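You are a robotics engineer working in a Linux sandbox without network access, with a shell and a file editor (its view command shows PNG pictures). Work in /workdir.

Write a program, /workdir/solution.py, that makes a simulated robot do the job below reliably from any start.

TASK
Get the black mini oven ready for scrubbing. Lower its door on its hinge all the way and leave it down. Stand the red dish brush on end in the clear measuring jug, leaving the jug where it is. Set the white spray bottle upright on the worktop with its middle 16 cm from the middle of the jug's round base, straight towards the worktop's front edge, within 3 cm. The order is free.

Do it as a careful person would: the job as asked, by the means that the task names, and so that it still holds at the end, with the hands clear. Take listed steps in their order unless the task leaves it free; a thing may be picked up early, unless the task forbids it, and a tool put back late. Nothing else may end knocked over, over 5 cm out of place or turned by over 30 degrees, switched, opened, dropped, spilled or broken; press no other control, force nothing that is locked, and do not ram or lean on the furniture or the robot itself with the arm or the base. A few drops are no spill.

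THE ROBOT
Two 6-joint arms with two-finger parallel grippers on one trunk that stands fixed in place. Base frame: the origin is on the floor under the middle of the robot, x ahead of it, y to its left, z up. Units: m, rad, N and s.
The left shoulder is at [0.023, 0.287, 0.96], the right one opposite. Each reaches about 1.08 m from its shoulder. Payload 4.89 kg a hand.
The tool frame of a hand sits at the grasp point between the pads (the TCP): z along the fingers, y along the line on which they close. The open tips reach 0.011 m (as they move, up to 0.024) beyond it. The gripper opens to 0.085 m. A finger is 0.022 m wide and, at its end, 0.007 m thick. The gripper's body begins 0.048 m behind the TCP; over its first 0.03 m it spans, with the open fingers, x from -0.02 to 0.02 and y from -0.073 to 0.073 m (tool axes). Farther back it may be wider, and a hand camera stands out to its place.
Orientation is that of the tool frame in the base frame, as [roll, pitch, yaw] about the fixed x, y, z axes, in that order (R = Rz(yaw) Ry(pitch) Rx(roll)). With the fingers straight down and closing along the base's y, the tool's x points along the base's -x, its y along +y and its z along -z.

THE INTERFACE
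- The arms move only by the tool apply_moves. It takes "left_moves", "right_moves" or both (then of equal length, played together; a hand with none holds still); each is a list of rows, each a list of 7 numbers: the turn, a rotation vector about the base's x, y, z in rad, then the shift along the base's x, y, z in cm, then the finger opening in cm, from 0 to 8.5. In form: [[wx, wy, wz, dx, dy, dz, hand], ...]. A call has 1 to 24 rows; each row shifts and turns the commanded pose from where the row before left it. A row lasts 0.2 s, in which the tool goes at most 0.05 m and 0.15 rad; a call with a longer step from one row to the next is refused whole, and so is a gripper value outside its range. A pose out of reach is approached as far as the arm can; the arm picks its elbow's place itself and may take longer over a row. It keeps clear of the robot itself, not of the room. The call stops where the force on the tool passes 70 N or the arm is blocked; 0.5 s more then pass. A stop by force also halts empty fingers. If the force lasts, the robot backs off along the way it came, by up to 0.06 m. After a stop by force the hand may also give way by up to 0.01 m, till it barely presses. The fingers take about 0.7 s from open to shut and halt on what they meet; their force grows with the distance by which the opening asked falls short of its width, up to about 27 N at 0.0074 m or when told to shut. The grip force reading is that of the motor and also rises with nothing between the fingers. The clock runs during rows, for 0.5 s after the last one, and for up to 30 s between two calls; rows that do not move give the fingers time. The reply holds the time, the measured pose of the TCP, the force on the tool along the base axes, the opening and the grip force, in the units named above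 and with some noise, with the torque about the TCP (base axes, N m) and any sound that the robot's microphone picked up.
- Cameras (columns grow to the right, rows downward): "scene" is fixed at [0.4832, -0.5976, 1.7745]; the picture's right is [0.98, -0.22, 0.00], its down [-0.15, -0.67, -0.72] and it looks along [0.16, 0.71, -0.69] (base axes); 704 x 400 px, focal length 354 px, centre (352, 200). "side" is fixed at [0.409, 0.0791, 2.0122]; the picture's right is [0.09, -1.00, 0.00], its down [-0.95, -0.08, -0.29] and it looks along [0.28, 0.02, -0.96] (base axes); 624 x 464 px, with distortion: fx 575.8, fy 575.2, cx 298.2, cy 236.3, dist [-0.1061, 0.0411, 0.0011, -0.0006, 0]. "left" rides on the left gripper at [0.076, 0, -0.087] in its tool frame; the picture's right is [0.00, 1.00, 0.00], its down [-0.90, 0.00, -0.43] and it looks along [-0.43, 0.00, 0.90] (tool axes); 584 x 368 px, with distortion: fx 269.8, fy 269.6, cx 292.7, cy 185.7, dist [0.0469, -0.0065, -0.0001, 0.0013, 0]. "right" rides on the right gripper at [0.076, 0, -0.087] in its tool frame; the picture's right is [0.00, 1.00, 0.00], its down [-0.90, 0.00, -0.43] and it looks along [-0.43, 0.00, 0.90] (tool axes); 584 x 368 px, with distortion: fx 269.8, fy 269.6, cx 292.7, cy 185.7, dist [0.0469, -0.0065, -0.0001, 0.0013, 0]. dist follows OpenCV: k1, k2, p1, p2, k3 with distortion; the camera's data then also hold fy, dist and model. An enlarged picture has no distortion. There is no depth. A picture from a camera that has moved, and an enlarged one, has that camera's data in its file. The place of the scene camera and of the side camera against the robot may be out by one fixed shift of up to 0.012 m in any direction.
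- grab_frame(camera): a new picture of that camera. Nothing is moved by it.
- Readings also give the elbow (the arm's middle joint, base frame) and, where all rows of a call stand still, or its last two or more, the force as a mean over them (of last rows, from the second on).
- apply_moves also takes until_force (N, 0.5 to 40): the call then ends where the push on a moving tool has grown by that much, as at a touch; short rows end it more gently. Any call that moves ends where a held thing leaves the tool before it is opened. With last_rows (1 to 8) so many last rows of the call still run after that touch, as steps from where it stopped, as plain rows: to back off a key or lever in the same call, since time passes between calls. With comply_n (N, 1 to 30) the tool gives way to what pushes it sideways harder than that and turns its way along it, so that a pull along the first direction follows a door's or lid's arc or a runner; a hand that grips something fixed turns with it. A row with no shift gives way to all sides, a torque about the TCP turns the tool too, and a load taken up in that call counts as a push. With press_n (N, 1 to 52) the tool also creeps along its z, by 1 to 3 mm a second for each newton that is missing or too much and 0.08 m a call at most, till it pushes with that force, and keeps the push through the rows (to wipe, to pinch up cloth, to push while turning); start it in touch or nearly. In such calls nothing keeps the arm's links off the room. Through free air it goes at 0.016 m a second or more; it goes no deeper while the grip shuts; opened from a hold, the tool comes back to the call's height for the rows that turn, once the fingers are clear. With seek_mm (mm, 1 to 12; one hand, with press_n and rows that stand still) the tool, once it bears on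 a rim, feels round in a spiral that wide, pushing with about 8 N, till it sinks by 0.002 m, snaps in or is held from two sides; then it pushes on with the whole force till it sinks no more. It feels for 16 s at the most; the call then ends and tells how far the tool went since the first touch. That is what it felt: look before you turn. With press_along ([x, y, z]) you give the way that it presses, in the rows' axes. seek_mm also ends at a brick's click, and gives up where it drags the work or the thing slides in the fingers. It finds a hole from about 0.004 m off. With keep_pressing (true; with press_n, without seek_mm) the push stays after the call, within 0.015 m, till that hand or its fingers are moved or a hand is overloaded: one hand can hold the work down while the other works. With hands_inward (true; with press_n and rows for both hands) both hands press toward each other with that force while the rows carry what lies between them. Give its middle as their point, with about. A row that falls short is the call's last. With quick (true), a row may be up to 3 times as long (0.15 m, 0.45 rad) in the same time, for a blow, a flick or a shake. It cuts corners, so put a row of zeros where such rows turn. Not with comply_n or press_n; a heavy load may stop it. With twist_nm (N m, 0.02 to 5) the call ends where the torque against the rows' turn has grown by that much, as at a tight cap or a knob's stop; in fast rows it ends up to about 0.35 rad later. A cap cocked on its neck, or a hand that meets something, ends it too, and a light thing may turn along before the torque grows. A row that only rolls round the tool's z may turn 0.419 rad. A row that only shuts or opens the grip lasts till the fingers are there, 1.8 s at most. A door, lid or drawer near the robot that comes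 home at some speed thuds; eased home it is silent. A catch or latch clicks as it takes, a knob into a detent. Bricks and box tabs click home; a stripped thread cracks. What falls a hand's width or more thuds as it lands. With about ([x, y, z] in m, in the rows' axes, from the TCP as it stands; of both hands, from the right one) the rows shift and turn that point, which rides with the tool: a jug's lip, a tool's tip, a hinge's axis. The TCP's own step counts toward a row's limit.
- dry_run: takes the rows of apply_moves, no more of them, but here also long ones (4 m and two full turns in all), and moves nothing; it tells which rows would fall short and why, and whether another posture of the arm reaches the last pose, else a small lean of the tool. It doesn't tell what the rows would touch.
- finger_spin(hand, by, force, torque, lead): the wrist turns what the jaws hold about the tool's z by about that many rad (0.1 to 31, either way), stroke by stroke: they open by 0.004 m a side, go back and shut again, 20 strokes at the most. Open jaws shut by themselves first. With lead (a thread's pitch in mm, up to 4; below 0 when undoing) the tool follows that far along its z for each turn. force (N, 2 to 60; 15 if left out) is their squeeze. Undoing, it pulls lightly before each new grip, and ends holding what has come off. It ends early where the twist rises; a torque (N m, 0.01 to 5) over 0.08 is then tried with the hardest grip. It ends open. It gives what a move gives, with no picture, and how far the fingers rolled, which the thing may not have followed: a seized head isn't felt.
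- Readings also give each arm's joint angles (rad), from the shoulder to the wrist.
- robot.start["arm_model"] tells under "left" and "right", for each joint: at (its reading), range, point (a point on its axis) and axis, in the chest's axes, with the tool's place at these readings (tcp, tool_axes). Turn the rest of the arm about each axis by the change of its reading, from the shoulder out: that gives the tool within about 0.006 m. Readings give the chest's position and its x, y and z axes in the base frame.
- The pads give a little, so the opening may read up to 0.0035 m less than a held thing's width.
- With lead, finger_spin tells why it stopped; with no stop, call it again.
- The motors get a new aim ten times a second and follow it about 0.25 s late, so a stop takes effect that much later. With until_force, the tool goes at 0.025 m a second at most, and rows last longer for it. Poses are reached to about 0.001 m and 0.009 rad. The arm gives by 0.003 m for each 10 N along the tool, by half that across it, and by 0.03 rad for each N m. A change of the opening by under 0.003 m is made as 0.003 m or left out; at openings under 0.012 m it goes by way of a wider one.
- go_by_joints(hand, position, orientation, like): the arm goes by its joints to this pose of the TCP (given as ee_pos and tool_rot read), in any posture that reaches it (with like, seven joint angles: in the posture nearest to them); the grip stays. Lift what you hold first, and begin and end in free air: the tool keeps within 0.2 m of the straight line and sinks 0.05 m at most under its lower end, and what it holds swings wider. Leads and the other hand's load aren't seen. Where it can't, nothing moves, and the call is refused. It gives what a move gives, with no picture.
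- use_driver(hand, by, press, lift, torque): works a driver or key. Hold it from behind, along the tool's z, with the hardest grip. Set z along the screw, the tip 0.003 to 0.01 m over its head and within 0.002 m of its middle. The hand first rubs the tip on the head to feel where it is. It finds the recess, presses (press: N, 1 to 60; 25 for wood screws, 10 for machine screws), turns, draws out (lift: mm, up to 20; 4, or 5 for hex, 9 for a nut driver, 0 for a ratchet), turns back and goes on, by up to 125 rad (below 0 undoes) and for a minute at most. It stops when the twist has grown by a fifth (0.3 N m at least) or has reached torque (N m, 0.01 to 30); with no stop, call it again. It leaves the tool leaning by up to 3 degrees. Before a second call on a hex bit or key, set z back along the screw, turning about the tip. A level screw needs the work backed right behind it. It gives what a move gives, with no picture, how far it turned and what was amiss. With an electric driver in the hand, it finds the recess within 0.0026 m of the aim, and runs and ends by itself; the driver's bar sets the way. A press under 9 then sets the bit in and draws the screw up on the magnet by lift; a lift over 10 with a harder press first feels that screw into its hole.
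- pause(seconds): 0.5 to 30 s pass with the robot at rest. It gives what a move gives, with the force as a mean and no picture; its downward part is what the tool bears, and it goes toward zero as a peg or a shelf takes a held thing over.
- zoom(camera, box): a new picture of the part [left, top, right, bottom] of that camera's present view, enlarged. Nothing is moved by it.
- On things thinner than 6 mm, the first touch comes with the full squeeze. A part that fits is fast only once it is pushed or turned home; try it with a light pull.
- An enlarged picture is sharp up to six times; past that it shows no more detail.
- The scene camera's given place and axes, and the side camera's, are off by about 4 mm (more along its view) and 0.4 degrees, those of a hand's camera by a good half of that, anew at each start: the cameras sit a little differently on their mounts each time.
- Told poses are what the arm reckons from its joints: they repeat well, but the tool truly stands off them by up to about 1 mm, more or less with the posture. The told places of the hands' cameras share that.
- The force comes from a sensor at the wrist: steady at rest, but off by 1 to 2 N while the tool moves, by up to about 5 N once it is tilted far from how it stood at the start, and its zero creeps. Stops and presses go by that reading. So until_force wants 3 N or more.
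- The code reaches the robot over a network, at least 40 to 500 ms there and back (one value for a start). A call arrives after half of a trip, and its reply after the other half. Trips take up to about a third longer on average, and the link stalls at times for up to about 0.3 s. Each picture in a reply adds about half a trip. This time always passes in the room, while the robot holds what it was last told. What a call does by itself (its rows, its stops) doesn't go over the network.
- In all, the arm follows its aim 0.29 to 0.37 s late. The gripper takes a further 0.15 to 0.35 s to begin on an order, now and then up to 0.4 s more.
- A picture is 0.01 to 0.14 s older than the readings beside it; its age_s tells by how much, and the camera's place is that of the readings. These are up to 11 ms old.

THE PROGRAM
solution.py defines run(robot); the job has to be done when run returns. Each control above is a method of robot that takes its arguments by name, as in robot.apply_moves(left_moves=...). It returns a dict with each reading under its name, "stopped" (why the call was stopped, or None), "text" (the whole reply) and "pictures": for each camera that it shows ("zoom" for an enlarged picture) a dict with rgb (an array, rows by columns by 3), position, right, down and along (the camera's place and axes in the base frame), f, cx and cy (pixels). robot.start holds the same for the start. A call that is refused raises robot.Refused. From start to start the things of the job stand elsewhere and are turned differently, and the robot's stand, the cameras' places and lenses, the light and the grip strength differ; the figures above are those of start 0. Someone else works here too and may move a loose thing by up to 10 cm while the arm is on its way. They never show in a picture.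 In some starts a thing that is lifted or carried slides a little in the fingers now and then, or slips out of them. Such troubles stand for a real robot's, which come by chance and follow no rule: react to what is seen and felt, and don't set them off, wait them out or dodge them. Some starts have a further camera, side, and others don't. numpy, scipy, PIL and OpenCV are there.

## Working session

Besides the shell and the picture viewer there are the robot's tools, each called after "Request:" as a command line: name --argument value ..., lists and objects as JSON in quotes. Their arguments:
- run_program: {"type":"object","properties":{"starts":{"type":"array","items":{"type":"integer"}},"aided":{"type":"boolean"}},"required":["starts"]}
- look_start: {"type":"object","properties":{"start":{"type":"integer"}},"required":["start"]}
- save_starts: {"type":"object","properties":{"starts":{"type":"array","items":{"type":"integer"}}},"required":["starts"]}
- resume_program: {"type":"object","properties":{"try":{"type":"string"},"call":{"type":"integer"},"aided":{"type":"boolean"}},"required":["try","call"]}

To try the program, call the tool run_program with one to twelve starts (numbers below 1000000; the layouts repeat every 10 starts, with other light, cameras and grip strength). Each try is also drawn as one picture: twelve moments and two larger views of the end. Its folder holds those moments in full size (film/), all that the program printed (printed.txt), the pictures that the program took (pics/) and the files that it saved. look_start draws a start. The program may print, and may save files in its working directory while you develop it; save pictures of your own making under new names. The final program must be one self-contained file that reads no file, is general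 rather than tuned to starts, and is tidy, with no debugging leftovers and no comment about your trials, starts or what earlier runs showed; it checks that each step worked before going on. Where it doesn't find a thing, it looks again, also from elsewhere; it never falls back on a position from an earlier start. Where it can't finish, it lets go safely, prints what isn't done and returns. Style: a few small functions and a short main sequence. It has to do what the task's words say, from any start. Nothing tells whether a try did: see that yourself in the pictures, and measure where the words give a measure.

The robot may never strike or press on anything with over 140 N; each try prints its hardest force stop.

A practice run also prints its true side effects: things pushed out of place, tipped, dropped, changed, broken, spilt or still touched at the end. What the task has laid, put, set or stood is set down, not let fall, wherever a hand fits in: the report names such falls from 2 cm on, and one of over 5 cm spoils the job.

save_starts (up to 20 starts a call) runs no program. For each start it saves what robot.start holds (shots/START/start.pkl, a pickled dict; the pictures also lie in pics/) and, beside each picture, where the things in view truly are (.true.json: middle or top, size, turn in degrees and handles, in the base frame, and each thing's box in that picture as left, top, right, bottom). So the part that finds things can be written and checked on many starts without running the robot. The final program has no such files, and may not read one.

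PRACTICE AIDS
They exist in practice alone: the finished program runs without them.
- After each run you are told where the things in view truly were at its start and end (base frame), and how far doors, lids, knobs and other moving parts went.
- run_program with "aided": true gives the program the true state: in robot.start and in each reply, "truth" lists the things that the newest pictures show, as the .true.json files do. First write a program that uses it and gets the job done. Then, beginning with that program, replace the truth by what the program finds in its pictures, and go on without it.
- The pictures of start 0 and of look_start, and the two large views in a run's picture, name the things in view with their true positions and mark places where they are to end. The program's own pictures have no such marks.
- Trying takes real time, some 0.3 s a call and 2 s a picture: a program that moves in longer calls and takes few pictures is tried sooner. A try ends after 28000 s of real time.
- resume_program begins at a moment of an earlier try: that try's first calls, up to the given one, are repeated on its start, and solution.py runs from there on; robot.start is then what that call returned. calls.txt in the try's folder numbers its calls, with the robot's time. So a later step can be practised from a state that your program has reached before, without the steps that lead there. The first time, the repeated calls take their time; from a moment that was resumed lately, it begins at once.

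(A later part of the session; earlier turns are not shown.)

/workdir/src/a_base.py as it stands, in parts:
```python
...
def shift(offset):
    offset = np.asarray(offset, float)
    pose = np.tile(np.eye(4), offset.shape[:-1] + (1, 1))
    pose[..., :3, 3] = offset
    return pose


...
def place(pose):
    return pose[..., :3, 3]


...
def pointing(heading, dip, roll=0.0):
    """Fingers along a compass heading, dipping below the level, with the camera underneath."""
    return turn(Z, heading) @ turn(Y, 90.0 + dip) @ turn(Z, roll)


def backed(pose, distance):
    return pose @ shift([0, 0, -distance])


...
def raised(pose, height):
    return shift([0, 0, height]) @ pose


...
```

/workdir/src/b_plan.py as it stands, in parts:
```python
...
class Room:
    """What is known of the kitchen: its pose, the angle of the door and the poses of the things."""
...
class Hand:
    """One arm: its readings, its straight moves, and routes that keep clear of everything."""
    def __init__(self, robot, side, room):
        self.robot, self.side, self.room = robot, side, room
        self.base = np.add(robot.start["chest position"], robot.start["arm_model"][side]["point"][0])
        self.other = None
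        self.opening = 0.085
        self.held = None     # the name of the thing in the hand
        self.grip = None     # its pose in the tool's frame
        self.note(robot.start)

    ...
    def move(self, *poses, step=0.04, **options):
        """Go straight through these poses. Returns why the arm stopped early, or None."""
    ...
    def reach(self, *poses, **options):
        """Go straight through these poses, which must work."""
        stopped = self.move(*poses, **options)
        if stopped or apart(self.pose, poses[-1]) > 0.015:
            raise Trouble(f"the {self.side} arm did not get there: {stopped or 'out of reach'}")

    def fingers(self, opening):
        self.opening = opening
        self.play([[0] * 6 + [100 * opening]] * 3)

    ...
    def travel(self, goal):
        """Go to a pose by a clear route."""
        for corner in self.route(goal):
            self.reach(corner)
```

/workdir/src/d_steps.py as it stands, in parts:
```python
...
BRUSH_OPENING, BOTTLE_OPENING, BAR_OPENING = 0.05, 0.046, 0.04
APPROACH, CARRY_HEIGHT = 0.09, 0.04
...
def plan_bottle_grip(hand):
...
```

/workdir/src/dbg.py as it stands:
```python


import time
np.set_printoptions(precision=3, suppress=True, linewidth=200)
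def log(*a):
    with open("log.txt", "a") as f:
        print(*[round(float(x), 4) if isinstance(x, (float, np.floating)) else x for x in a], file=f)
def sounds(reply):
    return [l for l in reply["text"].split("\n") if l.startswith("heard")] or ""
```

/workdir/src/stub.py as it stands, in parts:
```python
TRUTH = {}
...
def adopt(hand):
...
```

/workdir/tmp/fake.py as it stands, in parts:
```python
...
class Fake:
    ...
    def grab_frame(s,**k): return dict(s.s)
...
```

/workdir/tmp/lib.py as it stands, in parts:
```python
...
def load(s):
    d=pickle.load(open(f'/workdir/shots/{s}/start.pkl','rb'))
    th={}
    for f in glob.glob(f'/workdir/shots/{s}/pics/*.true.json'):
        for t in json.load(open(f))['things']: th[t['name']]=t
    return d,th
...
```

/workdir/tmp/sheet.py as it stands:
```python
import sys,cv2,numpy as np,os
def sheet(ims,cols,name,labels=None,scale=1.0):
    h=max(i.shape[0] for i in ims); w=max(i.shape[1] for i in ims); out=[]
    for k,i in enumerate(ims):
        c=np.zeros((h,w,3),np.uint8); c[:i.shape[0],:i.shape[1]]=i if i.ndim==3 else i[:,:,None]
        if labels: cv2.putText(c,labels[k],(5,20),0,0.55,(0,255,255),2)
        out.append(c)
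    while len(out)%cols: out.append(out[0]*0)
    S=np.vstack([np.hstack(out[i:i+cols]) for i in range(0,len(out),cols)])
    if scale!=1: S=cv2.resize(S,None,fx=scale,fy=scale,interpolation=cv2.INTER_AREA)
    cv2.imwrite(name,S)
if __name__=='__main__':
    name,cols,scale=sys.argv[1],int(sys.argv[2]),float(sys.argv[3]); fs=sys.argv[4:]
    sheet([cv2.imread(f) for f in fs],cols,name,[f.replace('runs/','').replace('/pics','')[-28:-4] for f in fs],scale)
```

View /workdir/runs/008_start26/film.png

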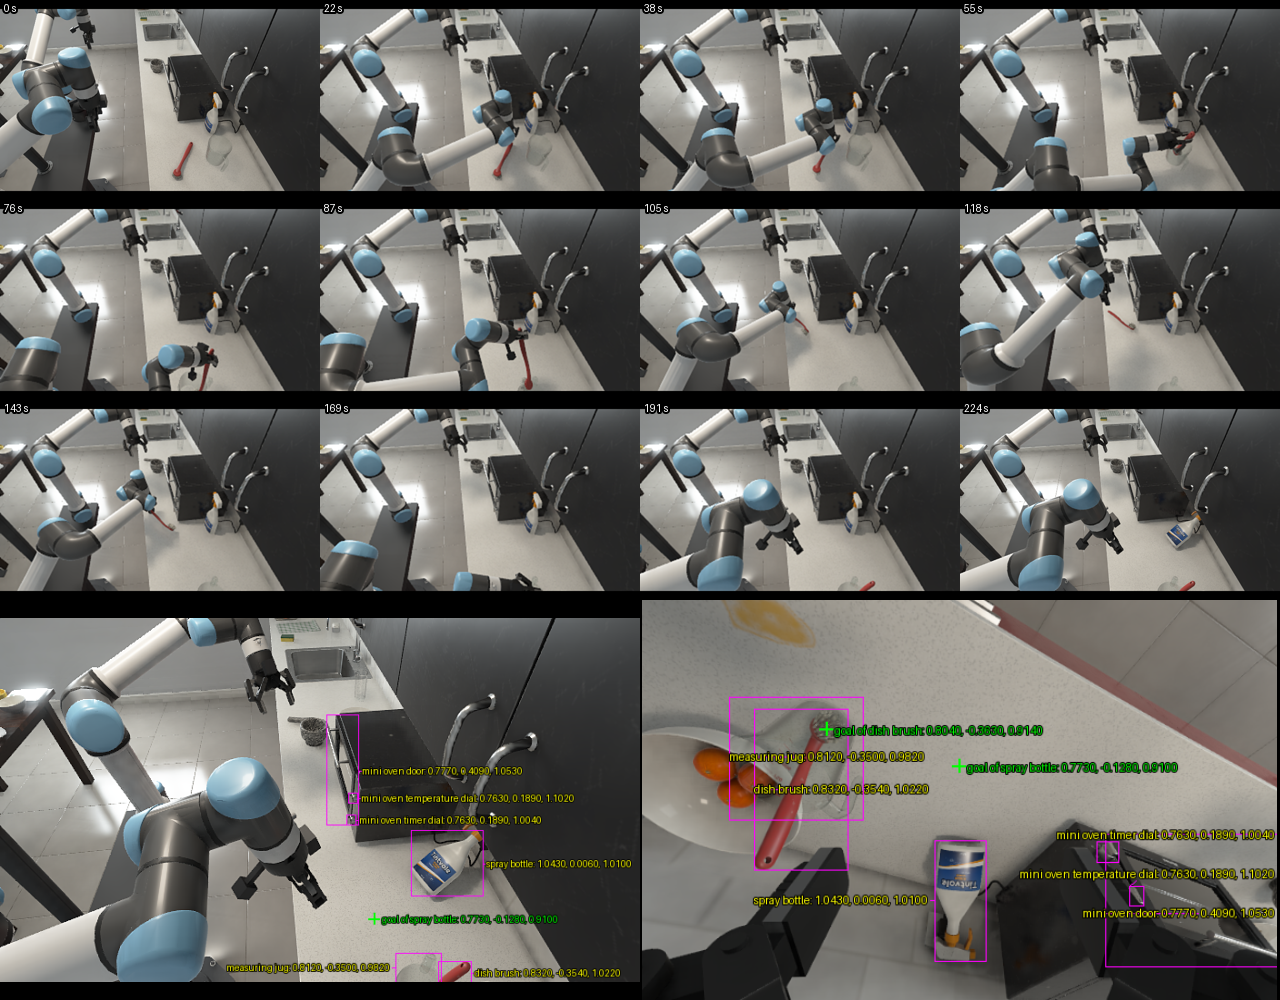

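```bash
cd /workdir && f(){ sed "s/'dish brus', //; s/'spray bot', //; s/('jug', \[[^]]*\], [-0-9.]*, None), //; s/; the commanded pose.*one//" | cut -c1-190; }; for s in 25 27; do echo "== $s"; grep -v "^look" runs/008_start$s/log.txt | grep -B7 -A7 "^TROUBLE" | f; done; echo == 26; sed -n 36,46p runs/008_start26/log.txt | f; echo; echo == 24;  awk '/bottle grip/{f=1} f' runs/008_start24/log.txt | grep -v "^look" | f | head -24
```

```text
== 25
move right [ 0.763 -0.023  0.976] gap 0.0249 F [ 0.   0.3 -0.7] None 
  truth [([0.681, -0.042, 0.969], -167.0, 0), ([0.925, -0.158, 1.045], -90.0, 0)] -0.0
insertion 12 0.0226
route right gap 0.0282 cost 1.5139 [ 0.763 -0.023  0.976  0.746 -0.016  1.017  0.779 -0.185  1.297  0.804 -0.219  1.29 ]
move right [ 0.746 -0.016  1.017] gap 0.0249 F [-0.4  0.5 -0.3] None 
  truth [([0.669, -0.031, 0.984], -170.0, 19), ([0.925, -0.158, 1.045], -90.0, 0)] -0.0
move right [ 0.755 -0.058  1.087] gap 0.0 F [-0.6  1.1  0.5] stopped in row 4 (right hand): the held thing left the tool 
TROUBLE the right arm did not get there: stopped in row 4 (right hand): the held thing left the tool
move right [ 0.53  -0.032  1.302] gap 0.0 F [-0.2  0.6  0.3] None 
move right [ 0.53  -0.032  1.302] gap 0.0847 F [-0.5  0.3  0.2] None 
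move left [0.507 0.318 1.338] gap 0.0851 F [-1.8 -1.  -1.4] None 
move right [ 0.524 -0.276  1.308] gap 0.0847 F [0.  0.6 0.7] None 
  truth [([0.708, -0.063, 0.93], -174.0, 0), ([0.925, -0.158, 1.045], -90.0, 0)] -0.0
TODO ['the brush does not stand in the jug', 'the bottle does not stand in its place', 'the oven door is not down']
brush grip right -0.083 0.0 12.0 0.0 0.0075 0.025
== 27
move right [ 0.764 -0.097  0.98 ] gap 0.0248 F [-0.4  0.9 -1. ] None 
  truth [([0.728, -0.177, 0.97], -115.0, 1), ([0.97, 0.018, 1.045], -90.0, 0)] -0.0
move right [ 0.778 -0.12   1.06 ] gap 0.0248 F [-0.6  1.3 -0.9] None 
  truth [([0.735, -0.184, 1.017], -125.0, 25), ([0.97, 0.018, 1.045], -90.0, 0)] -0.0
move right [ 0.793 -0.142  1.14 ] gap 0.0248 F [-1.1  2.6 -1.3] None 
  truth [([0.757, -0.181, 1.069], -135.0, 48), ([0.97, 0.018, 1.045], -90.0, 0)] -0.0
move right [ 0.807 -0.165  1.22 ] gap 0.0 F [-2.1  3.3 -1. ] stopped in row 4 (right hand): the held thing left the tool ['heard: thud']
TROUBLE the right arm did not get there: stopped in row 4 (right hand): the held thing left the tool
move right [ 0.58  -0.032  1.303] gap 0.0 F [-0.1  1.8  0.1] None 
move right [ 0.58  -0.032  1.303] gap 0.0848 F [-0.3  1.7 -0.1] None 
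move left [0.557 0.319 1.337] gap 0.0852 F [-1.1  0.1 -0.5] None 
move right [ 0.574 -0.277  1.307] gap 0.0848 F [-0.6  1.2 -0.4] None 
  truth [([0.849, -0.095, 0.923], -128.0, 138), ([0.97, 0.018, 1.045], -90.0, 0)] -0.0
TODO ['the brush does not stand in the jug', 'the bottle does not stand in its place', 'the oven door is not down']
brush grip right -0.03 0.0 24.0 0.0 0.032 0.0
== 26
  truth [([0.822, -0.149, 1.208], 92.0, 92), ([0.976, 0.086, 1.045], -90.0, 0)] -0.0
move right [ 0.924 -0.158  1.29 ] gap 0.0253 F [3.1 2.9 1.1] None 
  truth [([0.935, -0.145, 1.206], 88.0, 93), ([0.976, 0.086, 1.045], -90.0, 0)] -0.0
insertion 15 0.024
move right [ 0.924 -0.156  1.159] gap 0.0253 F [4.  2.4 1.4] None 
move right [ 0.924 -0.158  1.144] gap 0.0253 F [4.2 3.1 1.3] None 
move right [ 0.924 -0.158  1.12 ] gap 0.0253 F [3.8 2.3 2.6] stopped in row 9 (right hand): the force on the tool changed by as much as was asked; the commanded pose now l 
floor [ 0.    -0.     0.001]
move right [ 0.924 -0.191  1.112] gap 0.0176 F [4.2 3.9 2.4] stopped in row 5 (right hand): the held thing left the tool 
TROUBLE the right arm did not get there: stopped in row 5 (right hand): the held thing left the tool
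  truth [([0.915, -0.161, 1.026], 84.0, 116), ([0.976, 0.086, 1.045], -90.0, 0)] -0.0

== 24
bottle grip [ 55.  20. 180.] 0.0332 0.009
route right gap 0.0439 cost 0.875 [ 0.524 -0.277  1.308  0.527 -0.267  1.309  0.809 -0.087  1.164  0.867 -0.042  1.138]
move right [ 0.528 -0.266  1.309] gap 0.0464 F [-0.2  0.1  0. ] None 
move right [ 0.809 -0.088  1.165] gap 0.0464 F [ 0.6  1.2 -0.1] None 
move right [ 0.866 -0.042  1.139] gap 0.0464 F [0.8 0.6 0. ] None 
  truth [([0.873, -0.183, 1.021], 68.0, 120), ([0.919, 0.036, 1.045], -90.0, 0)] -0.0
move right [ 0.894 -0.003  1.121] gap 0.0464 F [0.6 1.  0.3] None 
  truth [([0.873, -0.183, 1.021], 68.0, 120), ([0.919, 0.036, 1.045], -90.0, 0)] -0.0
move right [0.915 0.028 1.108] gap 0.0464 F [ 0.9  1.  -0.1] None 
move right [0.915 0.027 1.107] gap 0.0307 F [ 0.1  1.5 -0.3] None 
move right [0.916 0.027 1.147] gap 0.0331 F [ 1.4  1.1 -8.3] None 
  truth [([0.873, -0.183, 1.021], 68.0, 120), ([0.92, 0.027, 1.071], -90.0, 8)] -0.0
set down [ 0.729 -0.156  0.91 ] 80.2615 0.04
route right gap 0.012 cost 0.8872 [ 0.916  0.027  1.147  0.714 -0.039  1.174  0.716 -0.108  1.158  0.718 -0.159  1.16 ]
move right [ 0.815 -0.005  1.161] gap 0.0331 F [ 1.2  1.  -7.8] None 
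  truth [([0.873, -0.183, 1.021], 68.0, 120), ([0.819, -0.006, 1.085], -91.0, 9)] -0.0
move right [ 0.714 -0.038  1.175] gap 0.0331 F [ 1.5  1.2 -8. ] None 
  truth [([0.873, -0.183, 1.021], 68.0, 120), ([0.718, -0.038, 1.098], -92.0, 8)] -0.0
move right [ 0.716 -0.108  1.157] gap 0.0331 F [ 1.2  1.5 -7.8] None 
  truth [([0.873, -0.183, 1.021], 68.0, 120), ([0.726, -0.101, 1.082], -89.0, 4)] -0.0
set down [ 0.729 -0.156  0.91 ] 91.0684 0.04
move right [ 0.722 -0.156  1.161] gap 0.0331 F [ 1.   1.4 -7.9] None 
  truth [([0.873, -0.183, 1.021], 68.0, 120), ([0.729, -0.152, 1.086], -89.0, 5)] -0.0
set down [ 0.729 -0.156  0.91 ] 81.1112 0.04
```

```bash
cd /workdir && f(){ sed "s/'dish brus', //; s/'spray bot', //; s/; the commanded pose.*//" | cut -c1-170; }; for s in 20 21 22 23 25 27 28 29; do echo "== $s"; grep -E "^floor|heard|door plan|bottle grip" runs/008_start$s/log.txt | f; done;  echo; grep -v "^look" runs/008_start20/log.txt | sed -n 14,48p | f
cat > tmp/dump.py <<'EOF'
import sys,pickle,cv2,glob,numpy as np
sys.path.insert(0,'/workdir/tmp')
from sheet import sheet
name,cols,scale=sys.argv[1],int(sys.argv[2]),float(sys.argv[3]); fs=sys.argv[4:]
sheet([cv2.imdecode(pickle.load(open(f,'rb'))['cam']['png'],1)[:,:,::-1] for f in fs],cols,name,[f.split('start')[1].replace('.pkl','') for f in fs],scale)
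EOF
ls runs/008_start27/ | head -80 | tr '\n' ' '
```

```text
== 20
floor [-0.    -0.    -0.002]
bottle grip [90. 25.  0.] 0.0348 0.0076
floor [-0.     0.001  0.002]
door plan right [-0.035 10.    90.   ] 0.0128
== 21
floor [-0.    -0.    -0.002]
bottle grip [ 65.  25. 180.] 0.0285 0.0113
floor [ 0.     0.    -0.001]
door plan left [-0.07  0.   90.  ] 0.0134
== 22
floor [-0.001  0.    -0.001]
bottle grip [ 65.  25. 180.] 0.0295 0.0113
floor [-0.    -0.     0.001]
door plan left [-0.07  0.   90.  ] 0.0134
== 23
floor [-0. -0.  0.]
bottle grip [ 50.  25. 180.] 0.0282 0.0129
floor [-0.    -0.001  0.001]
door plan left [ 0.  0. 90.] 0.0134
== 25
floor [ 0.    -0.    -0.002]
bottle grip [75. 25.  0.] 0.0325 0.0047
floor [-0.     0.001 -0.   ]
door plan right [-0.07 10.   90.  ] 0.0126
== 27
move right [ 0.807 -0.165  1.22 ] gap 0.0 F [-2.1  3.3 -1. ] stopped in row 4 (right hand): the held thing left the tool
floor [ 0.001  0.    -0.002]
floor [0.    0.    0.001]
bottle grip [ 55.  20. 180.] 0.033 0.009
floor [-0.  0.  0.]
door plan left [-0.07 10.   90.  ] 0.0128
== 28
floor [-0.    -0.    -0.001]
bottle grip [90. 25.  0.] 0.0142 0.0076
floor [ 0.001 -0.     0.001]
door plan right [ -0.07  20.   -90.  ] 0.0113
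== 29
floor [ 0.    -0.    -0.002]
bottle grip [ 50.  20. 180.] 0.0302 0.0099
floor [-0. -0. -0.]
door plan left [ 0.  0. 90.] 0.0134

move right [ 0.612 -0.265  0.977] gap 0.05 F [-0.3 -0.2 -0.4] None 
  truth [([0.591, -0.17, 0.93], 103.0, 0), ('jug', [0.757, -0.135, 0.914], -90.0, None), ([0.859, -0.048, 1.045], -90.0, 0)] -0.0
move right [ 0.611 -0.255  0.938] gap 0.0504 F [ 0.5 -0.5  0.2] None 
move right [ 0.611 -0.255  0.938] gap 0.0248 F [ 0.2 -0.6  0.5] None 
move right [ 0.611 -0.255  0.979] gap 0.0248 F [ 0.1 -0.3 -0.7] None 
  truth [([0.591, -0.17, 0.969], 103.0, 0), ('jug', [0.757, -0.135, 0.914], -90.0, None), ([0.859, -0.048, 1.045], -90.0, 0)] -0.0
insertion 15 0.042
route right gap 0.0282 cost 1.7716 [ 0.611 -0.255  0.979  0.618 -0.249  0.977  0.658 -0.201  1.294  0.751 -0.169  1.293]
move right [ 0.618 -0.249  0.976] gap 0.0248 F [-0.6 -0.3 -1.2] None 
  truth [([0.596, -0.164, 0.968], 105.0, 2), ('jug', [0.757, -0.135, 0.914], -90.0, None), ([0.859, -0.048, 1.045], -90.0, 0)] -0.0
move right [ 0.628 -0.238  1.057] gap 0.0248 F [0.1 0.4 0.1] None 
  truth [([0.594, -0.166, 1.019], 117.0, 26), ('jug', [0.757, -0.135, 0.914], -90.0, None), ([0.859, -0.048, 1.045], -90.0, 0)] -0.0
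move right [ 0.637 -0.225  1.135] gap 0.0248 F [-0.5  0.2  1.8] None 
  truth [([0.607, -0.174, 1.072], 125.0, 49), ('jug', [0.757, -0.135, 0.914], -90.0, None), ([0.859, -0.048, 1.045], -90.0, 0)] -0.0
move right [ 0.648 -0.212  1.216] gap 0.0248 F [-0.7  1.   2.8] None 
  truth [([0.633, -0.184, 1.133], 128.0, 72), ('jug', [0.757, -0.135, 0.914], -90.0, None), ([0.859, -0.048, 1.045], -90.0, 0)] -0.0
move right [ 0.657 -0.2    1.293] gap 0.0248 F [-2.5  0.8  3.1] None 
  truth [([0.669, -0.193, 1.207], 65.0, 93), ('jug', [0.757, -0.135, 0.914], -90.0, None), ([0.859, -0.048, 1.045], -90.0, 0)] -0.0
move right [ 0.752 -0.168  1.293] gap 0.0248 F [-2.1  1.6  3.8] None 
  truth [([0.76, -0.151, 1.208], 90.0, 93), ('jug', [0.757, -0.135, 0.914], -90.0, None), ([0.859, -0.048, 1.045], -90.0, 0)] -0.0
insertion 15 0.042
move right [ 0.751 -0.168  1.165] gap 0.0248 F [-2.   1.6  4.2] None 
move right [ 0.751 -0.169  1.149] gap 0.0248 F [-1.7  1.   3.1] None 
move right [ 0.75  -0.169  1.122] gap 0.0248 F [-2.2  0.9  5.1] stopped in row 9 (right hand): the force on the tool changed by as much as was asked
floor [-0.    -0.    -0.002]
move right [ 0.751 -0.203  1.113] gap 0.0248 F [-2.3  3.   3.8] None 
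move right [ 0.751 -0.203  1.113] gap 0.04 F [-2.2  2.2  4.4] None 
move right [ 0.686 -0.226  1.123] gap 0.04 F [-2.5  2.   4.5] None 
move right [ 0.53  -0.082  1.302] gap 0.04 F [ 0.1 -0.3  0.4] None 
move right [ 0.53  -0.082  1.302] gap 0.0851 F [ 0.2 -0.7  0.3] None 
move left [0.507 0.269 1.337] gap 0.0851 F [2.1 1.2 2.1] None 
move right [ 0.524 -0.327  1.309] gap 0.0851 F [-0.1  0.2  0.7] None 
  truth [([0.743, -0.171, 1.025], 87.0, 116), ('jug', [0.755, -0.139, 0.914], -89.0, None), ([0.859, -0.048, 1.045], -90.0, 0)] -0.0
TODO ['the bottle does not stand in its place', 'the oven door is not down']
bottle grip [90. 25.  0.] 0.0348 0.0076
calls.txt d001_left_first.pkl d002_right_first.pkl d003_left_oven.pkl d004_right_survey0.pkl d005_left_watch.pkl d006_right_survey1.pkl d007_left_near.pkl d008_right_near.pkl d009_left_near.pkl d010_right_near.pkl d011_left_heldbrush.pkl d012_right_heldbrush.pkl d013_left_heldbrush.pkl d014_right_heldbrush.pkl d015_left_heldbrush.pkl d016_right_heldbrush.pkl d017_left_heldbrush.pkl d018_right_heldbrush.pkl d019_right_survey0.pkl d020_left_watch.pkl d021_right_survey1.pkl d022_left_near.pkl d023_right_near.pkl d024_left_near.pkl d025_right_near.pkl d026_left_heldbrush.pkl d027_right_heldbrush.pkl d028_left_heldbrush.pkl d029_right_heldbrush.pkl d030_left_heldbrush.pkl d031_right_heldbrush.pkl d032_left_heldbrush.pkl d033_right_heldbrush.pkl d034_left_heldbrush.pkl d035_right_heldbrush.pkl d036_left_heldbrush.pkl d037_right_heldbrush.pkl d038_right_survey0.pkl d039_left_watch.pkl d040_right_survey1.pkl d041_left_near.pkl d042_right_near.pkl d043_left_near.pkl d044_right_near.pkl d045_left_heldbrush.pkl d046_right_heldbrush.pkl d047_left_heldbrush.pkl d048_right_heldbrush.pkl d049_left_heldbrush.pkl d050_right_heldbrush.pkl d051_left_heldbrush.pkl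 d052_right_heldbrush.pkl d053_left_heldbrush.pkl d054_right_heldbrush.pkl d055_left_heldbrush.pkl d056_right_heldbrush.pkl d057_left_heldbrush.pkl d058_right_heldbrush.pkl d059_left_heldbrush.pkl d060_right_heldbrush.pkl d061_left_heldbrush.pkl d062_right_heldbrush.pkl d063_right_survey0.pkl d064_left_watch.pkl d065_right_survey1.pkl d066_left_near.pkl d067_right_near.pkl d068_left_near.pkl d069_right_near.pkl d070_left_heldbottle.pkl d071_right_heldbottle.pkl d072_left_heldbottle.pkl d073_right_heldbottle.pkl d074_left_heldbottle.pkl d075_right_heldbottle.pkl d076_left_heldbottle.pkl d077_right_heldbottle.pkl d078_right_survey0.pkl d079_left_watch.pkl 
```

```bash
cd /workdir && python3 tmp/dump.py tmp/s.png 3 1 $(for s in 20 21 23 24 28 29; do ls runs/008_start$s/d*_{survey0,watch}.pkl | sort | head -2; done)
```

```text
(no output)
```

View /workdir/tmp/s.png

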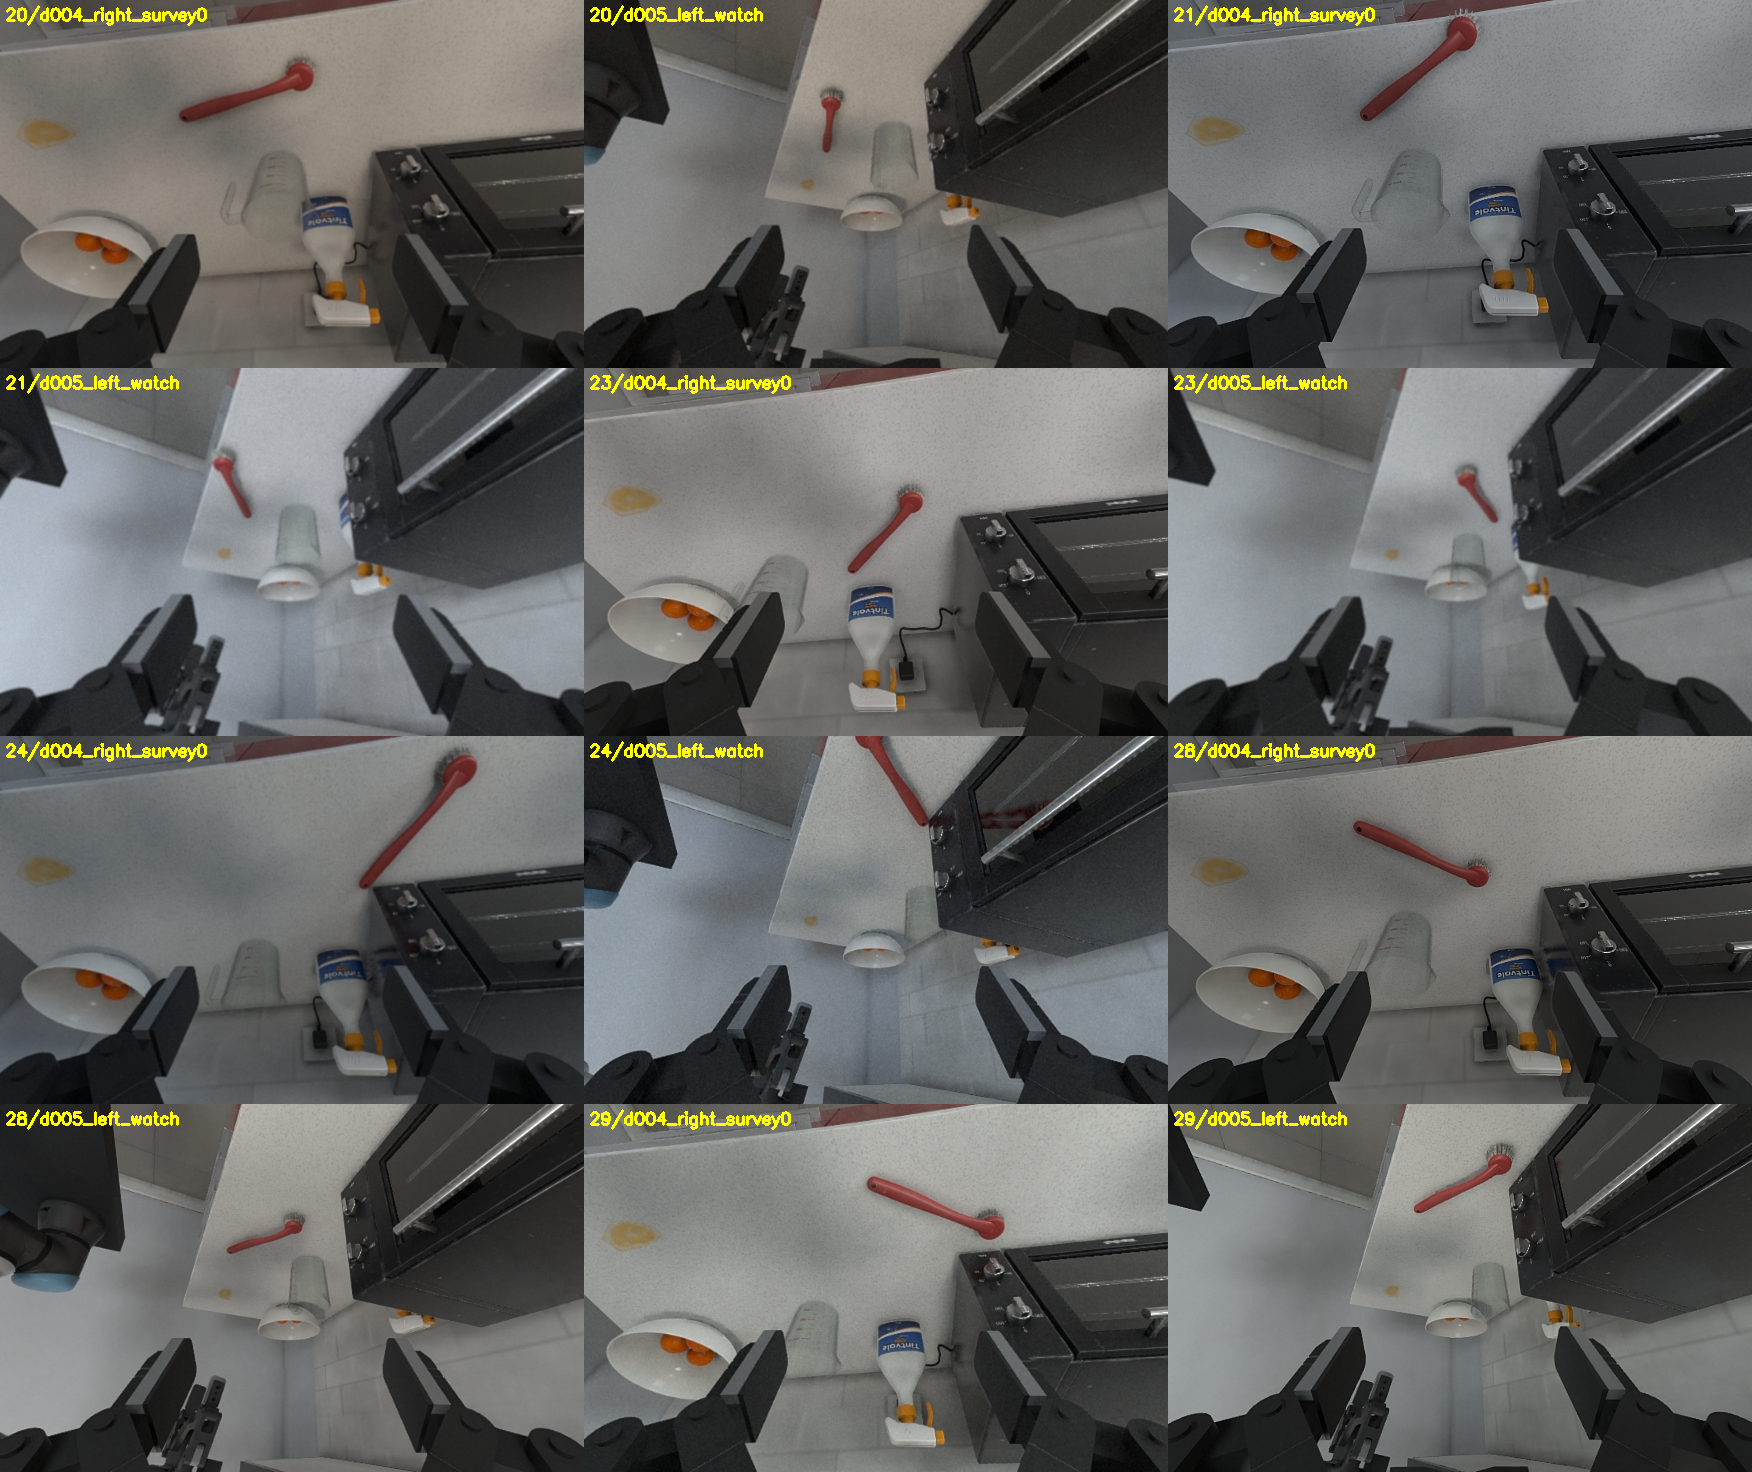

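```bash
cd /workdir && cat > src/exp.py <<'EOF'

import os
def state(hand, tag):
    r = hand.robot.grab_frame(camera="right"); b = [t for t in r["truth"] if t["name"] == "spray bottle"]
    if b: log("BOTTLE", tag, b[0]["centre"], b[0]["yaw"], b[0]["tilt"], "tool", place(hand.pose), hand.gap, hand.force[2])

def run(robot):
    room = Room(); right, left = Hand(robot, "right", room), Hand(robot, "left", room); right.other, left.other = left, right
    TRUTH.update({t["name"]: t for t in robot.start["truth"]})
    left.reach(shift([0.33, 0.5, 1.30]) @ pointing(0, 62)); right.reach(shift([0.36, -0.12, 1.30]) @ pointing(0, 62))
    r = robot.grab_frame(camera="right"); TRUTH.update({t["name"]: t for t in r["truth"]})
    room.kitchen = shift([*TRUTH["mini oven door"]["pivot"][:2], 0]); adopt(right)
    hand = right
    tool = plan_bottle_grip(hand); hand.opening = BOTTLE_OPENING
    hand.travel(backed(tool, APPROACH)); hand.reach(tool, step=0.012); hand.fingers(0)
    state(hand, "gripped")
    hand.reach(raised(hand.pose, 0.008), step=0.004); state(hand, "lifted")
    a = hand.pose; b = shift([-0.03, 0.0, 0]) @ a; a = shift([0.03, 0, 0]) @ a
    for i in range(14):
        stopped = hand.move((a, b)[i % 2], step=0.015)
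        if stopped or hand.gap < 0.01:
            log("STOP", stopped)
            for k in range(4): state(hand, "after")
            break
        state(hand, "way")
    print("moves", i, "stopped", stopped)
EOF
cd src && cat a_base.py b_plan.py d_steps.py e_job.py dbg.py stub.py exp.py > ../solution.py
```

```text
(no output)
```

Request:
run_program --starts '[26,27,24,25]' --aided true

```text
start 26: the program ran to its end; ended at 50 s after 37 calls; force stops 0; side effects: spray cleaner is still touched; oven door was not taken as far as it goes; picture: runs/009_start26/film.png
truly, at the start (base frame, m): mini oven door middle [0.777, 0.409, 1.053], turned to -0.0 degrees (shut 0.0, open 88.0); dish brush middle [0.756, -0.118, 0.93], turned -126.0 degrees; jug top [0.933, -0.128, 0.914], turned -90.0 degrees; spray bottle middle [0.976, 0.086, 1.045], turned -90.0 degrees
truly, at the end (base frame, m): mini oven door middle [0.777, 0.409, 1.053], turned to -0.0 degrees (shut 0.0, open 88.0); dish brush middle [0.756, -0.118, 0.93], turned -126.0 degrees; jug top [0.933, -0.128, 0.914], turned -90.0 degrees; spray bottle middle [0.943, 0.084, 1.052], turned -88.0 degrees; spray bottle trigger middle [0.946, 0.125, 1.14], turned to -0.0 degrees (shut 0.0, open 20.0); mini oven temperature dial middle [0.763, 0.189, 1.102], turned to 0.0 degrees (shut 0.0, open 270.0); mini oven plug middle [1.147, 0.02, 1.03], turned -90.0 degrees; mini oven timer dial middle [0.763, 0.189, 1.004], turned to 0.0 degrees (shut 0.0, open 270.0); measuring jug middle [0.933, -0.143, 0.982], turned -90.0 degrees; mini oven cord middle [1.113, 0.077, 0.929]
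truly, parts that move: mini oven door turns from 0 (shut) to 88 (open) degrees: -0 at the start, -0 to -0 on the way, -0 at the end; spray bottle trigger turns from 0 (shut) to 20 (open) degrees: -0 at the start, -0 to -0 on the way, -0 at the end; mini oven temperature dial turns from 0 (shut) to 270 (open) degrees: 0 at the start, 0 to 0 on the way, 0 at the end; mini oven timer dial turns from 0 (shut) to 270 (open) degrees: 0 at the start, 0 to 0 on the way, 0 at the end
moves 13 stopped None

start 27: the program ran to its end; ended at 59 s after 37 calls; force stops 0; side effects: spray cleaner is still touched; oven door was not taken as far as it goes; picture: runs/009_start27/film.png
truly, at the start (base frame, m): mini oven door middle [0.777, 0.359, 1.053], turned to -0.0 degrees (shut 0.0, open 88.0); dish brush middle [0.722, -0.176, 0.93], turned -117.0 degrees; jug top [0.934, -0.178, 0.914], turned -90.0 degrees; spray bottle middle [0.97, 0.018, 1.045], turned -90.0 degrees
truly, at the end (base frame, m): mini oven door middle [0.777, 0.359, 1.053], turned to -0.0 degrees (shut 0.0, open 88.0); dish brush middle [0.722, -0.176, 0.93], turned -117.0 degrees; jug top [0.934, -0.178, 0.914], turned -90.0 degrees; spray bottle middle [0.941, 0.018, 1.053], turned -90.0 degrees; spray bottle trigger middle [0.941, 0.055, 1.143], turned to -0.0 degrees (shut 0.0, open 20.0); mini oven temperature dial middle [0.763, 0.138, 1.102], turned to 0.0 degrees (shut 0.0, open 270.0); mini oven plug middle [1.147, -0.03, 1.03], turned -90.0 degrees; measuring jug middle [0.934, -0.193, 0.982], turned -90.0 degrees; mini oven timer dial middle [0.763, 0.138, 1.004], turned to 0.0 degrees (shut 0.0, open 270.0); mini oven cord middle [1.113, 0.026, 0.929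]
truly, parts that move: mini oven door turns from 0 (shut) to 88 (open) degrees: -0 at the start, -0 to -0 on the way, -0 at the end; spray bottle trigger turns from 0 (shut) to 20 (open) degrees: -0 at the start, -0 to -0 on the way, -0 at the end; mini oven temperature dial turns from 0 (shut) to 270 (open) degrees: 0 at the start, 0 to 0 on the way, 0 at the end; mini oven timer dial turns from 0 (shut) to 270 (open) degrees: 0 at the start, 0 to 0 on the way, 0 at the end
moves 13 stopped None

start 24: the program ran to its end; ended at 43 s after 37 calls; force stops 0; side effects: spray cleaner is still touched; oven door was not taken as far as it goes; picture: runs/009_start24/film.png
truly, at the start (base frame, m): mini oven door middle [0.727, 0.359, 1.053], turned to -0.0 degrees (shut 0.0, open 88.0); dish brush middle [0.625, 0.151, 0.93], turned 147.0 degrees; jug top [0.889, -0.156, 0.914], turned -90.0 degrees; spray bottle middle [0.919, 0.036, 1.045], turned -90.0 degrees
truly, at the end (base frame, m): mini oven door middle [0.727, 0.359, 1.053], turned to -0.0 degrees (shut 0.0, open 88.0); dish brush middle [0.625, 0.151, 0.93], turned 147.0 degrees; spray bottle middle [0.887, 0.034, 1.052], turned -91.0 degrees; spray bottle trigger middle [0.892, 0.076, 1.14], turned to -0.0 degrees (shut 0.0, open 20.0); mini oven temperature dial middle [0.713, 0.139, 1.102], turned to 0.0 degrees (shut 0.0, open 270.0); mini oven plug middle [1.097, -0.03, 1.03], turned -90.0 degrees; mini oven timer dial middle [0.713, 0.139, 1.004], turned to 0.0 degrees (shut 0.0, open 270.0); measuring jug middle [0.889, -0.171, 0.982], turned -90.0 degrees; mini oven cord middle [1.063, 0.027, 0.929]
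truly, parts that move: mini oven door turns from 0 (shut) to 88 (open) degrees: -0 at the start, -0 to -0 on the way, -0 at the end; spray bottle trigger turns from 0 (shut) to 20 (open) degrees: -0 at the start, -0 to -0 on the way, -0 at the end; mini oven temperature dial turns from 0 (shut) to 270 (open) degrees: 0 at the start, 0 to 0 on the way, 0 at the end; mini oven timer dial turns from 0 (shut) to 270 (open) degrees: 0 at the start, 0 to 0 on the way, 0 at the end
moves 13 stopped None

start 25: the program ran to its end; ended at 39 s after 37 calls; force stops 0; side effects: spray cleaner is still touched; oven door was not taken as far as it goes; picture: runs/009_start25/film.png
truly, at the start (base frame, m): mini oven door middle [0.727, 0.359, 1.053], turned to -0.0 degrees (shut 0.0, open 88.0); dish brush middle [0.681, -0.042, 0.93], turned -167.0 degrees; jug top [0.808, -0.187, 0.914], turned -90.0 degrees; spray bottle middle [0.925, -0.158, 1.045], turned -90.0 degrees
truly, at the end (base frame, m): mini oven door middle [0.727, 0.359, 1.053], turned to -0.0 degrees (shut 0.0, open 88.0); dish brush middle [0.681, -0.042, 0.93], turned -167.0 degrees; jug top [0.808, -0.187, 0.914], turned -90.0 degrees; spray bottle middle [0.896, -0.158, 1.053], turned -90.0 degrees; spray bottle trigger middle [0.896, -0.121, 1.144], turned to -0.0 degrees (shut 0.0, open 20.0); measuring jug middle [0.808, -0.202, 0.982], turned -90.0 degrees; mini oven plug middle [1.097, -0.03, 1.03], turned -90.0 degrees; mini oven cord middle [1.063, 0.026, 0.929]; mini oven temperature dial middle [0.713, 0.138, 1.102], turned to 0.0 degrees (shut 0.0, open 270.0); mandarin middle [0.882, -0.489, 0.943], turned -90.0 degrees; mini oven timer dial middle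 [0.713, 0.138, 1.004], turned to 0.0 degrees (shut 0.0, open 270.0); serving bowl middle [0.9, -0.52, 0.96], turned -90.0 degrees; mandarin middle [0.936, -0.52, 0.943], turned -90.0 degrees; mandarin middle [0.882, -0.551, 0.943], turned -90.0 degrees
truly, parts that move: mini oven door turns from 0 (shut) to 88 (open) degrees: -0 at the start, -0 to -0 on the way, -0 at the end; spray bottle trigger turns from 0 (shut) to 20 (open) degrees: -0 at the start, -0 to -0 on the way, -0 at the end; top right red kitchen unit drawer slides from 0 (shut) to 475 (open) mm: 0 at the start, 0 to 0 on the way, 0 at the end; mini oven temperature dial turns from 0 (shut) to 270 (open) degrees: 0 at the start, 0 to 0 on the way, 0 at the end; mini oven timer dial turns from 0 (shut) to 270 (open) degrees: 0 at the start, 0 to 0 on the way, 0 at the end
moves 13 stopped None
```

```bash
cd /workdir && for s in 26 27 24 25; do echo == $s; grep -E "BOTTLE|STOP|bottle grip" runs/009_start$s/log.txt | cut -c1-150; done
```

```text
== 26
bottle grip [50. 20.  0.] 0.0269 0.0027
BOTTLE gripped [0.976, 0.085, 1.045] -90.0 0 tool [0.972 0.079 1.108] 0.0304 2.6
BOTTLE lifted [0.976, 0.085, 1.053] -90.0 0 tool [0.972 0.079 1.115] 0.0304 -5.4
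BOTTLE way [1.003, 0.085, 1.053] -90.0 0 tool [0.999 0.077 1.115] 0.0304 -5.1
BOTTLE way [0.946, 0.085, 1.053] -90.0 0 tool [0.942 0.078 1.115] 0.0304 -5.2
BOTTLE way [1.002, 0.085, 1.053] -90.0 0 tool [0.998 0.078 1.116] 0.0304 -5.1
BOTTLE way [0.946, 0.086, 1.051] -90.0 0 tool [0.941 0.079 1.114] 0.0304 -4.9
BOTTLE way [0.998, 0.082, 1.051] -88.0 4 tool [0.997 0.078 1.116] 0.0301 -4.7
BOTTLE way [0.943, 0.083, 1.051] -88.0 5 tool [0.942 0.079 1.115] 0.0301 -5.1
BOTTLE way [1.0, 0.082, 1.051] -88.0 4 tool [0.998 0.077 1.116] 0.0301 -5.0
BOTTLE way [0.944, 0.083, 1.05] -88.0 4 tool [0.942 0.078 1.115] 0.0301 -5.0
BOTTLE way [0.999, 0.083, 1.051] -88.0 4 tool [0.998 0.079 1.116] 0.0301 -5.5
BOTTLE way [0.944, 0.083, 1.051] -88.0 4 tool [0.942 0.078 1.115] 0.0301 -4.6
BOTTLE way [0.999, 0.084, 1.052] -88.0 4 tool [0.997 0.079 1.117] 0.0301 -5.1
BOTTLE way [0.944, 0.084, 1.051] -89.0 3 tool [0.942 0.079 1.115] 0.0301 -5.0
BOTTLE way [1.0, 0.083, 1.05] -88.0 3 tool [0.998 0.078 1.115] 0.0301 -5.3
BOTTLE way [0.943, 0.084, 1.052] -88.0 3 tool [0.941 0.079 1.116] 0.0301 -5.0
== 27
bottle grip [ 55.  20. 180.] 0.0327 0.009
BOTTLE gripped [0.97, 0.018, 1.045] -90.0 0 tool [0.966 0.01  1.107] 0.0304 0.2
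BOTTLE lifted [0.97, 0.019, 1.053] -90.0 0 tool [0.966 0.011 1.115] 0.0304 -8.1
BOTTLE way [1.001, 0.019, 1.052] -90.0 0 tool [0.997 0.011 1.114] 0.0304 -8.0
BOTTLE way [0.94, 0.018, 1.053] -90.0 0 tool [0.936 0.01  1.115] 0.0304 -8.4
BOTTLE way [1.001, 0.019, 1.052] -90.0 0 tool [0.996 0.01  1.114] 0.0304 -7.9
BOTTLE way [0.941, 0.019, 1.053] -90.0 0 tool [0.936 0.011 1.115] 0.0304 -7.8
BOTTLE way [1.0, 0.019, 1.053] -90.0 0 tool [0.996 0.011 1.115] 0.0304 -7.9
BOTTLE way [0.94, 0.019, 1.052] -90.0 1 tool [0.936 0.011 1.114] 0.0304 -7.9
BOTTLE way [1.001, 0.018, 1.053] -90.0 0 tool [0.996 0.01  1.115] 0.0304 -8.3
BOTTLE way [0.941, 0.019, 1.053] -90.0 0 tool [0.937 0.011 1.114] 0.0304 -8.2
BOTTLE way [1.0, 0.019, 1.053] -90.0 0 tool [0.996 0.011 1.115] 0.0304 -8.5
BOTTLE way [0.94, 0.019, 1.052] -90.0 0 tool [0.937 0.011 1.114] 0.0304 -7.9
BOTTLE way [1.0, 0.019, 1.053] -90.0 0 tool [0.995 0.011 1.115] 0.0304 -8.8
BOTTLE way [0.941, 0.019, 1.053] -90.0 0 tool [0.936 0.011 1.115] 0.0304 -8.1
BOTTLE way [1.001, 0.019, 1.053] -90.0 0 tool [0.996 0.011 1.115] 0.0304 -7.7
BOTTLE way [0.941, 0.018, 1.053] -90.0 0 tool [0.937 0.01  1.115] 0.0304 -8.6
== 24
bottle grip [ 55.  20. 180.] 0.0332 0.009
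BOTTLE gripped [0.919, 0.036, 1.045] -90.0 0 tool [0.915 0.028 1.107] 0.0312 -0.3
BOTTLE lifted [0.919, 0.036, 1.053] -90.0 0 tool [0.915 0.028 1.115] 0.0312 -8.4
BOTTLE way [0.949, 0.036, 1.052] -90.0 0 tool [0.945 0.028 1.115] 0.0312 -8.0
BOTTLE way [0.889, 0.036, 1.052] -90.0 0 tool [0.885 0.028 1.115] 0.0312 -8.3
BOTTLE way [0.949, 0.036, 1.053] -90.0 0 tool [0.945 0.029 1.115] 0.0312 -8.2
BOTTLE way [0.889, 0.036, 1.052] -90.0 0 tool [0.885 0.028 1.114] 0.0312 -8.3
BOTTLE way [0.949, 0.035, 1.053] -90.0 0 tool [0.945 0.028 1.115] 0.0312 -7.9
BOTTLE way [0.888, 0.035, 1.053] -90.0 0 tool [0.885 0.028 1.115] 0.0312 -8.1
BOTTLE way [0.948, 0.036, 1.052] -90.0 0 tool [0.945 0.029 1.114] 0.0312 -8.1
BOTTLE way [0.889, 0.035, 1.053] -90.0 1 tool [0.885 0.029 1.115] 0.0312 -8.8
BOTTLE way [0.948, 0.035, 1.052] -90.0 1 tool [0.944 0.028 1.115] 0.0312 -7.7
BOTTLE way [0.888, 0.035, 1.053] -90.0 1 tool [0.885 0.028 1.115] 0.0312 -8.2
BOTTLE way [0.948, 0.035, 1.052] -90.0 1 tool [0.945 0.028 1.114] 0.0312 -8.1
BOTTLE way [0.888, 0.035, 1.053] -90.0 1 tool [0.885 0.028 1.116] 0.0312 -8.0
BOTTLE way [0.948, 0.035, 1.052] -90.0 1 tool [0.945 0.029 1.115] 0.0312 -8.9
BOTTLE way [0.887, 0.034, 1.052] -91.0 4 tool [0.885 0.028 1.115] 0.03 -7.8
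== 25
bottle grip [70. 20.  0.] 0.034 0.0025
BOTTLE gripped [0.925, -0.158, 1.045] -90.0 0 tool [ 0.923 -0.166  1.108] 0.0325 2.9
BOTTLE lifted [0.925, -0.158, 1.053] -90.0 0 tool [ 0.923 -0.166  1.116] 0.0325 -5.6
BOTTLE way [0.955, -0.158, 1.053] -90.0 0 tool [ 0.953 -0.166  1.115] 0.0325 -5.4
BOTTLE way [0.896, -0.158, 1.053] -90.0 0 tool [ 0.893 -0.166  1.116] 0.0325 -5.3
BOTTLE way [0.955, -0.158, 1.052] -90.0 0 tool [ 0.953 -0.166  1.115] 0.0325 -5.7
BOTTLE way [0.896, -0.157, 1.053] -90.0 0 tool [ 0.893 -0.166  1.115] 0.0325 -4.9
BOTTLE way [0.955, -0.158, 1.053] -90.0 0 tool [ 0.953 -0.167  1.115] 0.0325 -5.3
BOTTLE way [0.896, -0.157, 1.053] -90.0 0 tool [ 0.893 -0.166  1.116] 0.0325 -5.4
BOTTLE way [0.956, -0.157, 1.052] -90.0 0 tool [ 0.954 -0.166  1.115] 0.0325 -5.5
BOTTLE way [0.895, -0.157, 1.053] -90.0 0 tool [ 0.892 -0.166  1.116] 0.0325 -5.3
BOTTLE way [0.955, -0.158, 1.052] -90.0 0 tool [ 0.953 -0.166  1.115] 0.0325 -4.9
BOTTLE way [0.896, -0.157, 1.053] -90.0 0 tool [ 0.894 -0.166  1.116] 0.0325 -5.2
BOTTLE way [0.956, -0.158, 1.052] -90.0 0 tool [ 0.953 -0.166  1.116] 0.0325 -5.4
BOTTLE way [0.895, -0.157, 1.053] -90.0 0 tool [ 0.893 -0.166  1.116] 0.0325 -5.1
BOTTLE way [0.955, -0.157, 1.052] -90.0 0 tool [ 0.953 -0.166  1.115] 0.0325 -5.4
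BOTTLE way [0.896, -0.158, 1.054] -90.0 0 tool [ 0.893 -0.166  1.117] 0.0325 -5.3
```

```bash
cd /workdir && tail -22 runs/008_start26/calls.txt | tr '\n' ';'; cat > src/exp.py <<'EOF'

def state(hand, tag):
    r = hand.robot.grab_frame(camera="right"); b = [t for t in r["truth"] if t["name"] == "spray bottle"]
    if b: log("BOTTLE", tag, b[0]["centre"], b[0]["yaw"], b[0]["tilt"], "tool", place(hand.pose), hand.gap, hand.force[2])

def run(robot):
    room = Room(); hand = Hand(robot, "right", room); hand.opening = 0
    state(hand, "gripped")
    hand.reach(raised(hand.pose, 0.015), step=0.005); state(hand, "lifted")
    a = hand.pose; b = shift([-0.076, -0.142, 0]) @ a
    for i in range(6):
        stopped = hand.move((b, a)[i % 2], step=0.025)
        if stopped or hand.gap < 0.01:
            log("STOP", stopped)
            for k in range(4): state(hand, "after")
            break
        state(hand, "way")
    print("moves", i, "stopped", stopped)
EOF
cd src && cat a_base.py b_plan.py d_steps.py e_job.py dbg.py stub.py exp.py > ../solution.py; cd ..; sed -i 's/self.base = np.add(robot.start\["chest position"\], robot.start\["arm_model"\]\[side\]\["point"\]\[0\])/self.base = np.zeros(3)/' solution.py
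```

```text
141 195.1 s apply_moves;142 195.4 s grab_frame;143 195.9 s grab_frame;144 199.0 s apply_moves;145 199.3 s grab_frame;146 199.8 s grab_frame;147 202.4 s apply_moves;148 204.6 s apply_moves;149 206.6 s apply_moves;150 206.9 s grab_frame;151 207.3 s grab_frame;152 211.3 s apply_moves;153 211.5 s grab_frame;154 212.0 s grab_frame;155 213.7 s apply_moves;156 216.7 s apply_moves;157 219.0 s apply_moves;158 219.3 s grab_frame;159 220.7 s apply_moves;160 220.9 s grab_frame;161 223.5 s apply_moves;162 223.8 s grab_frame;
```

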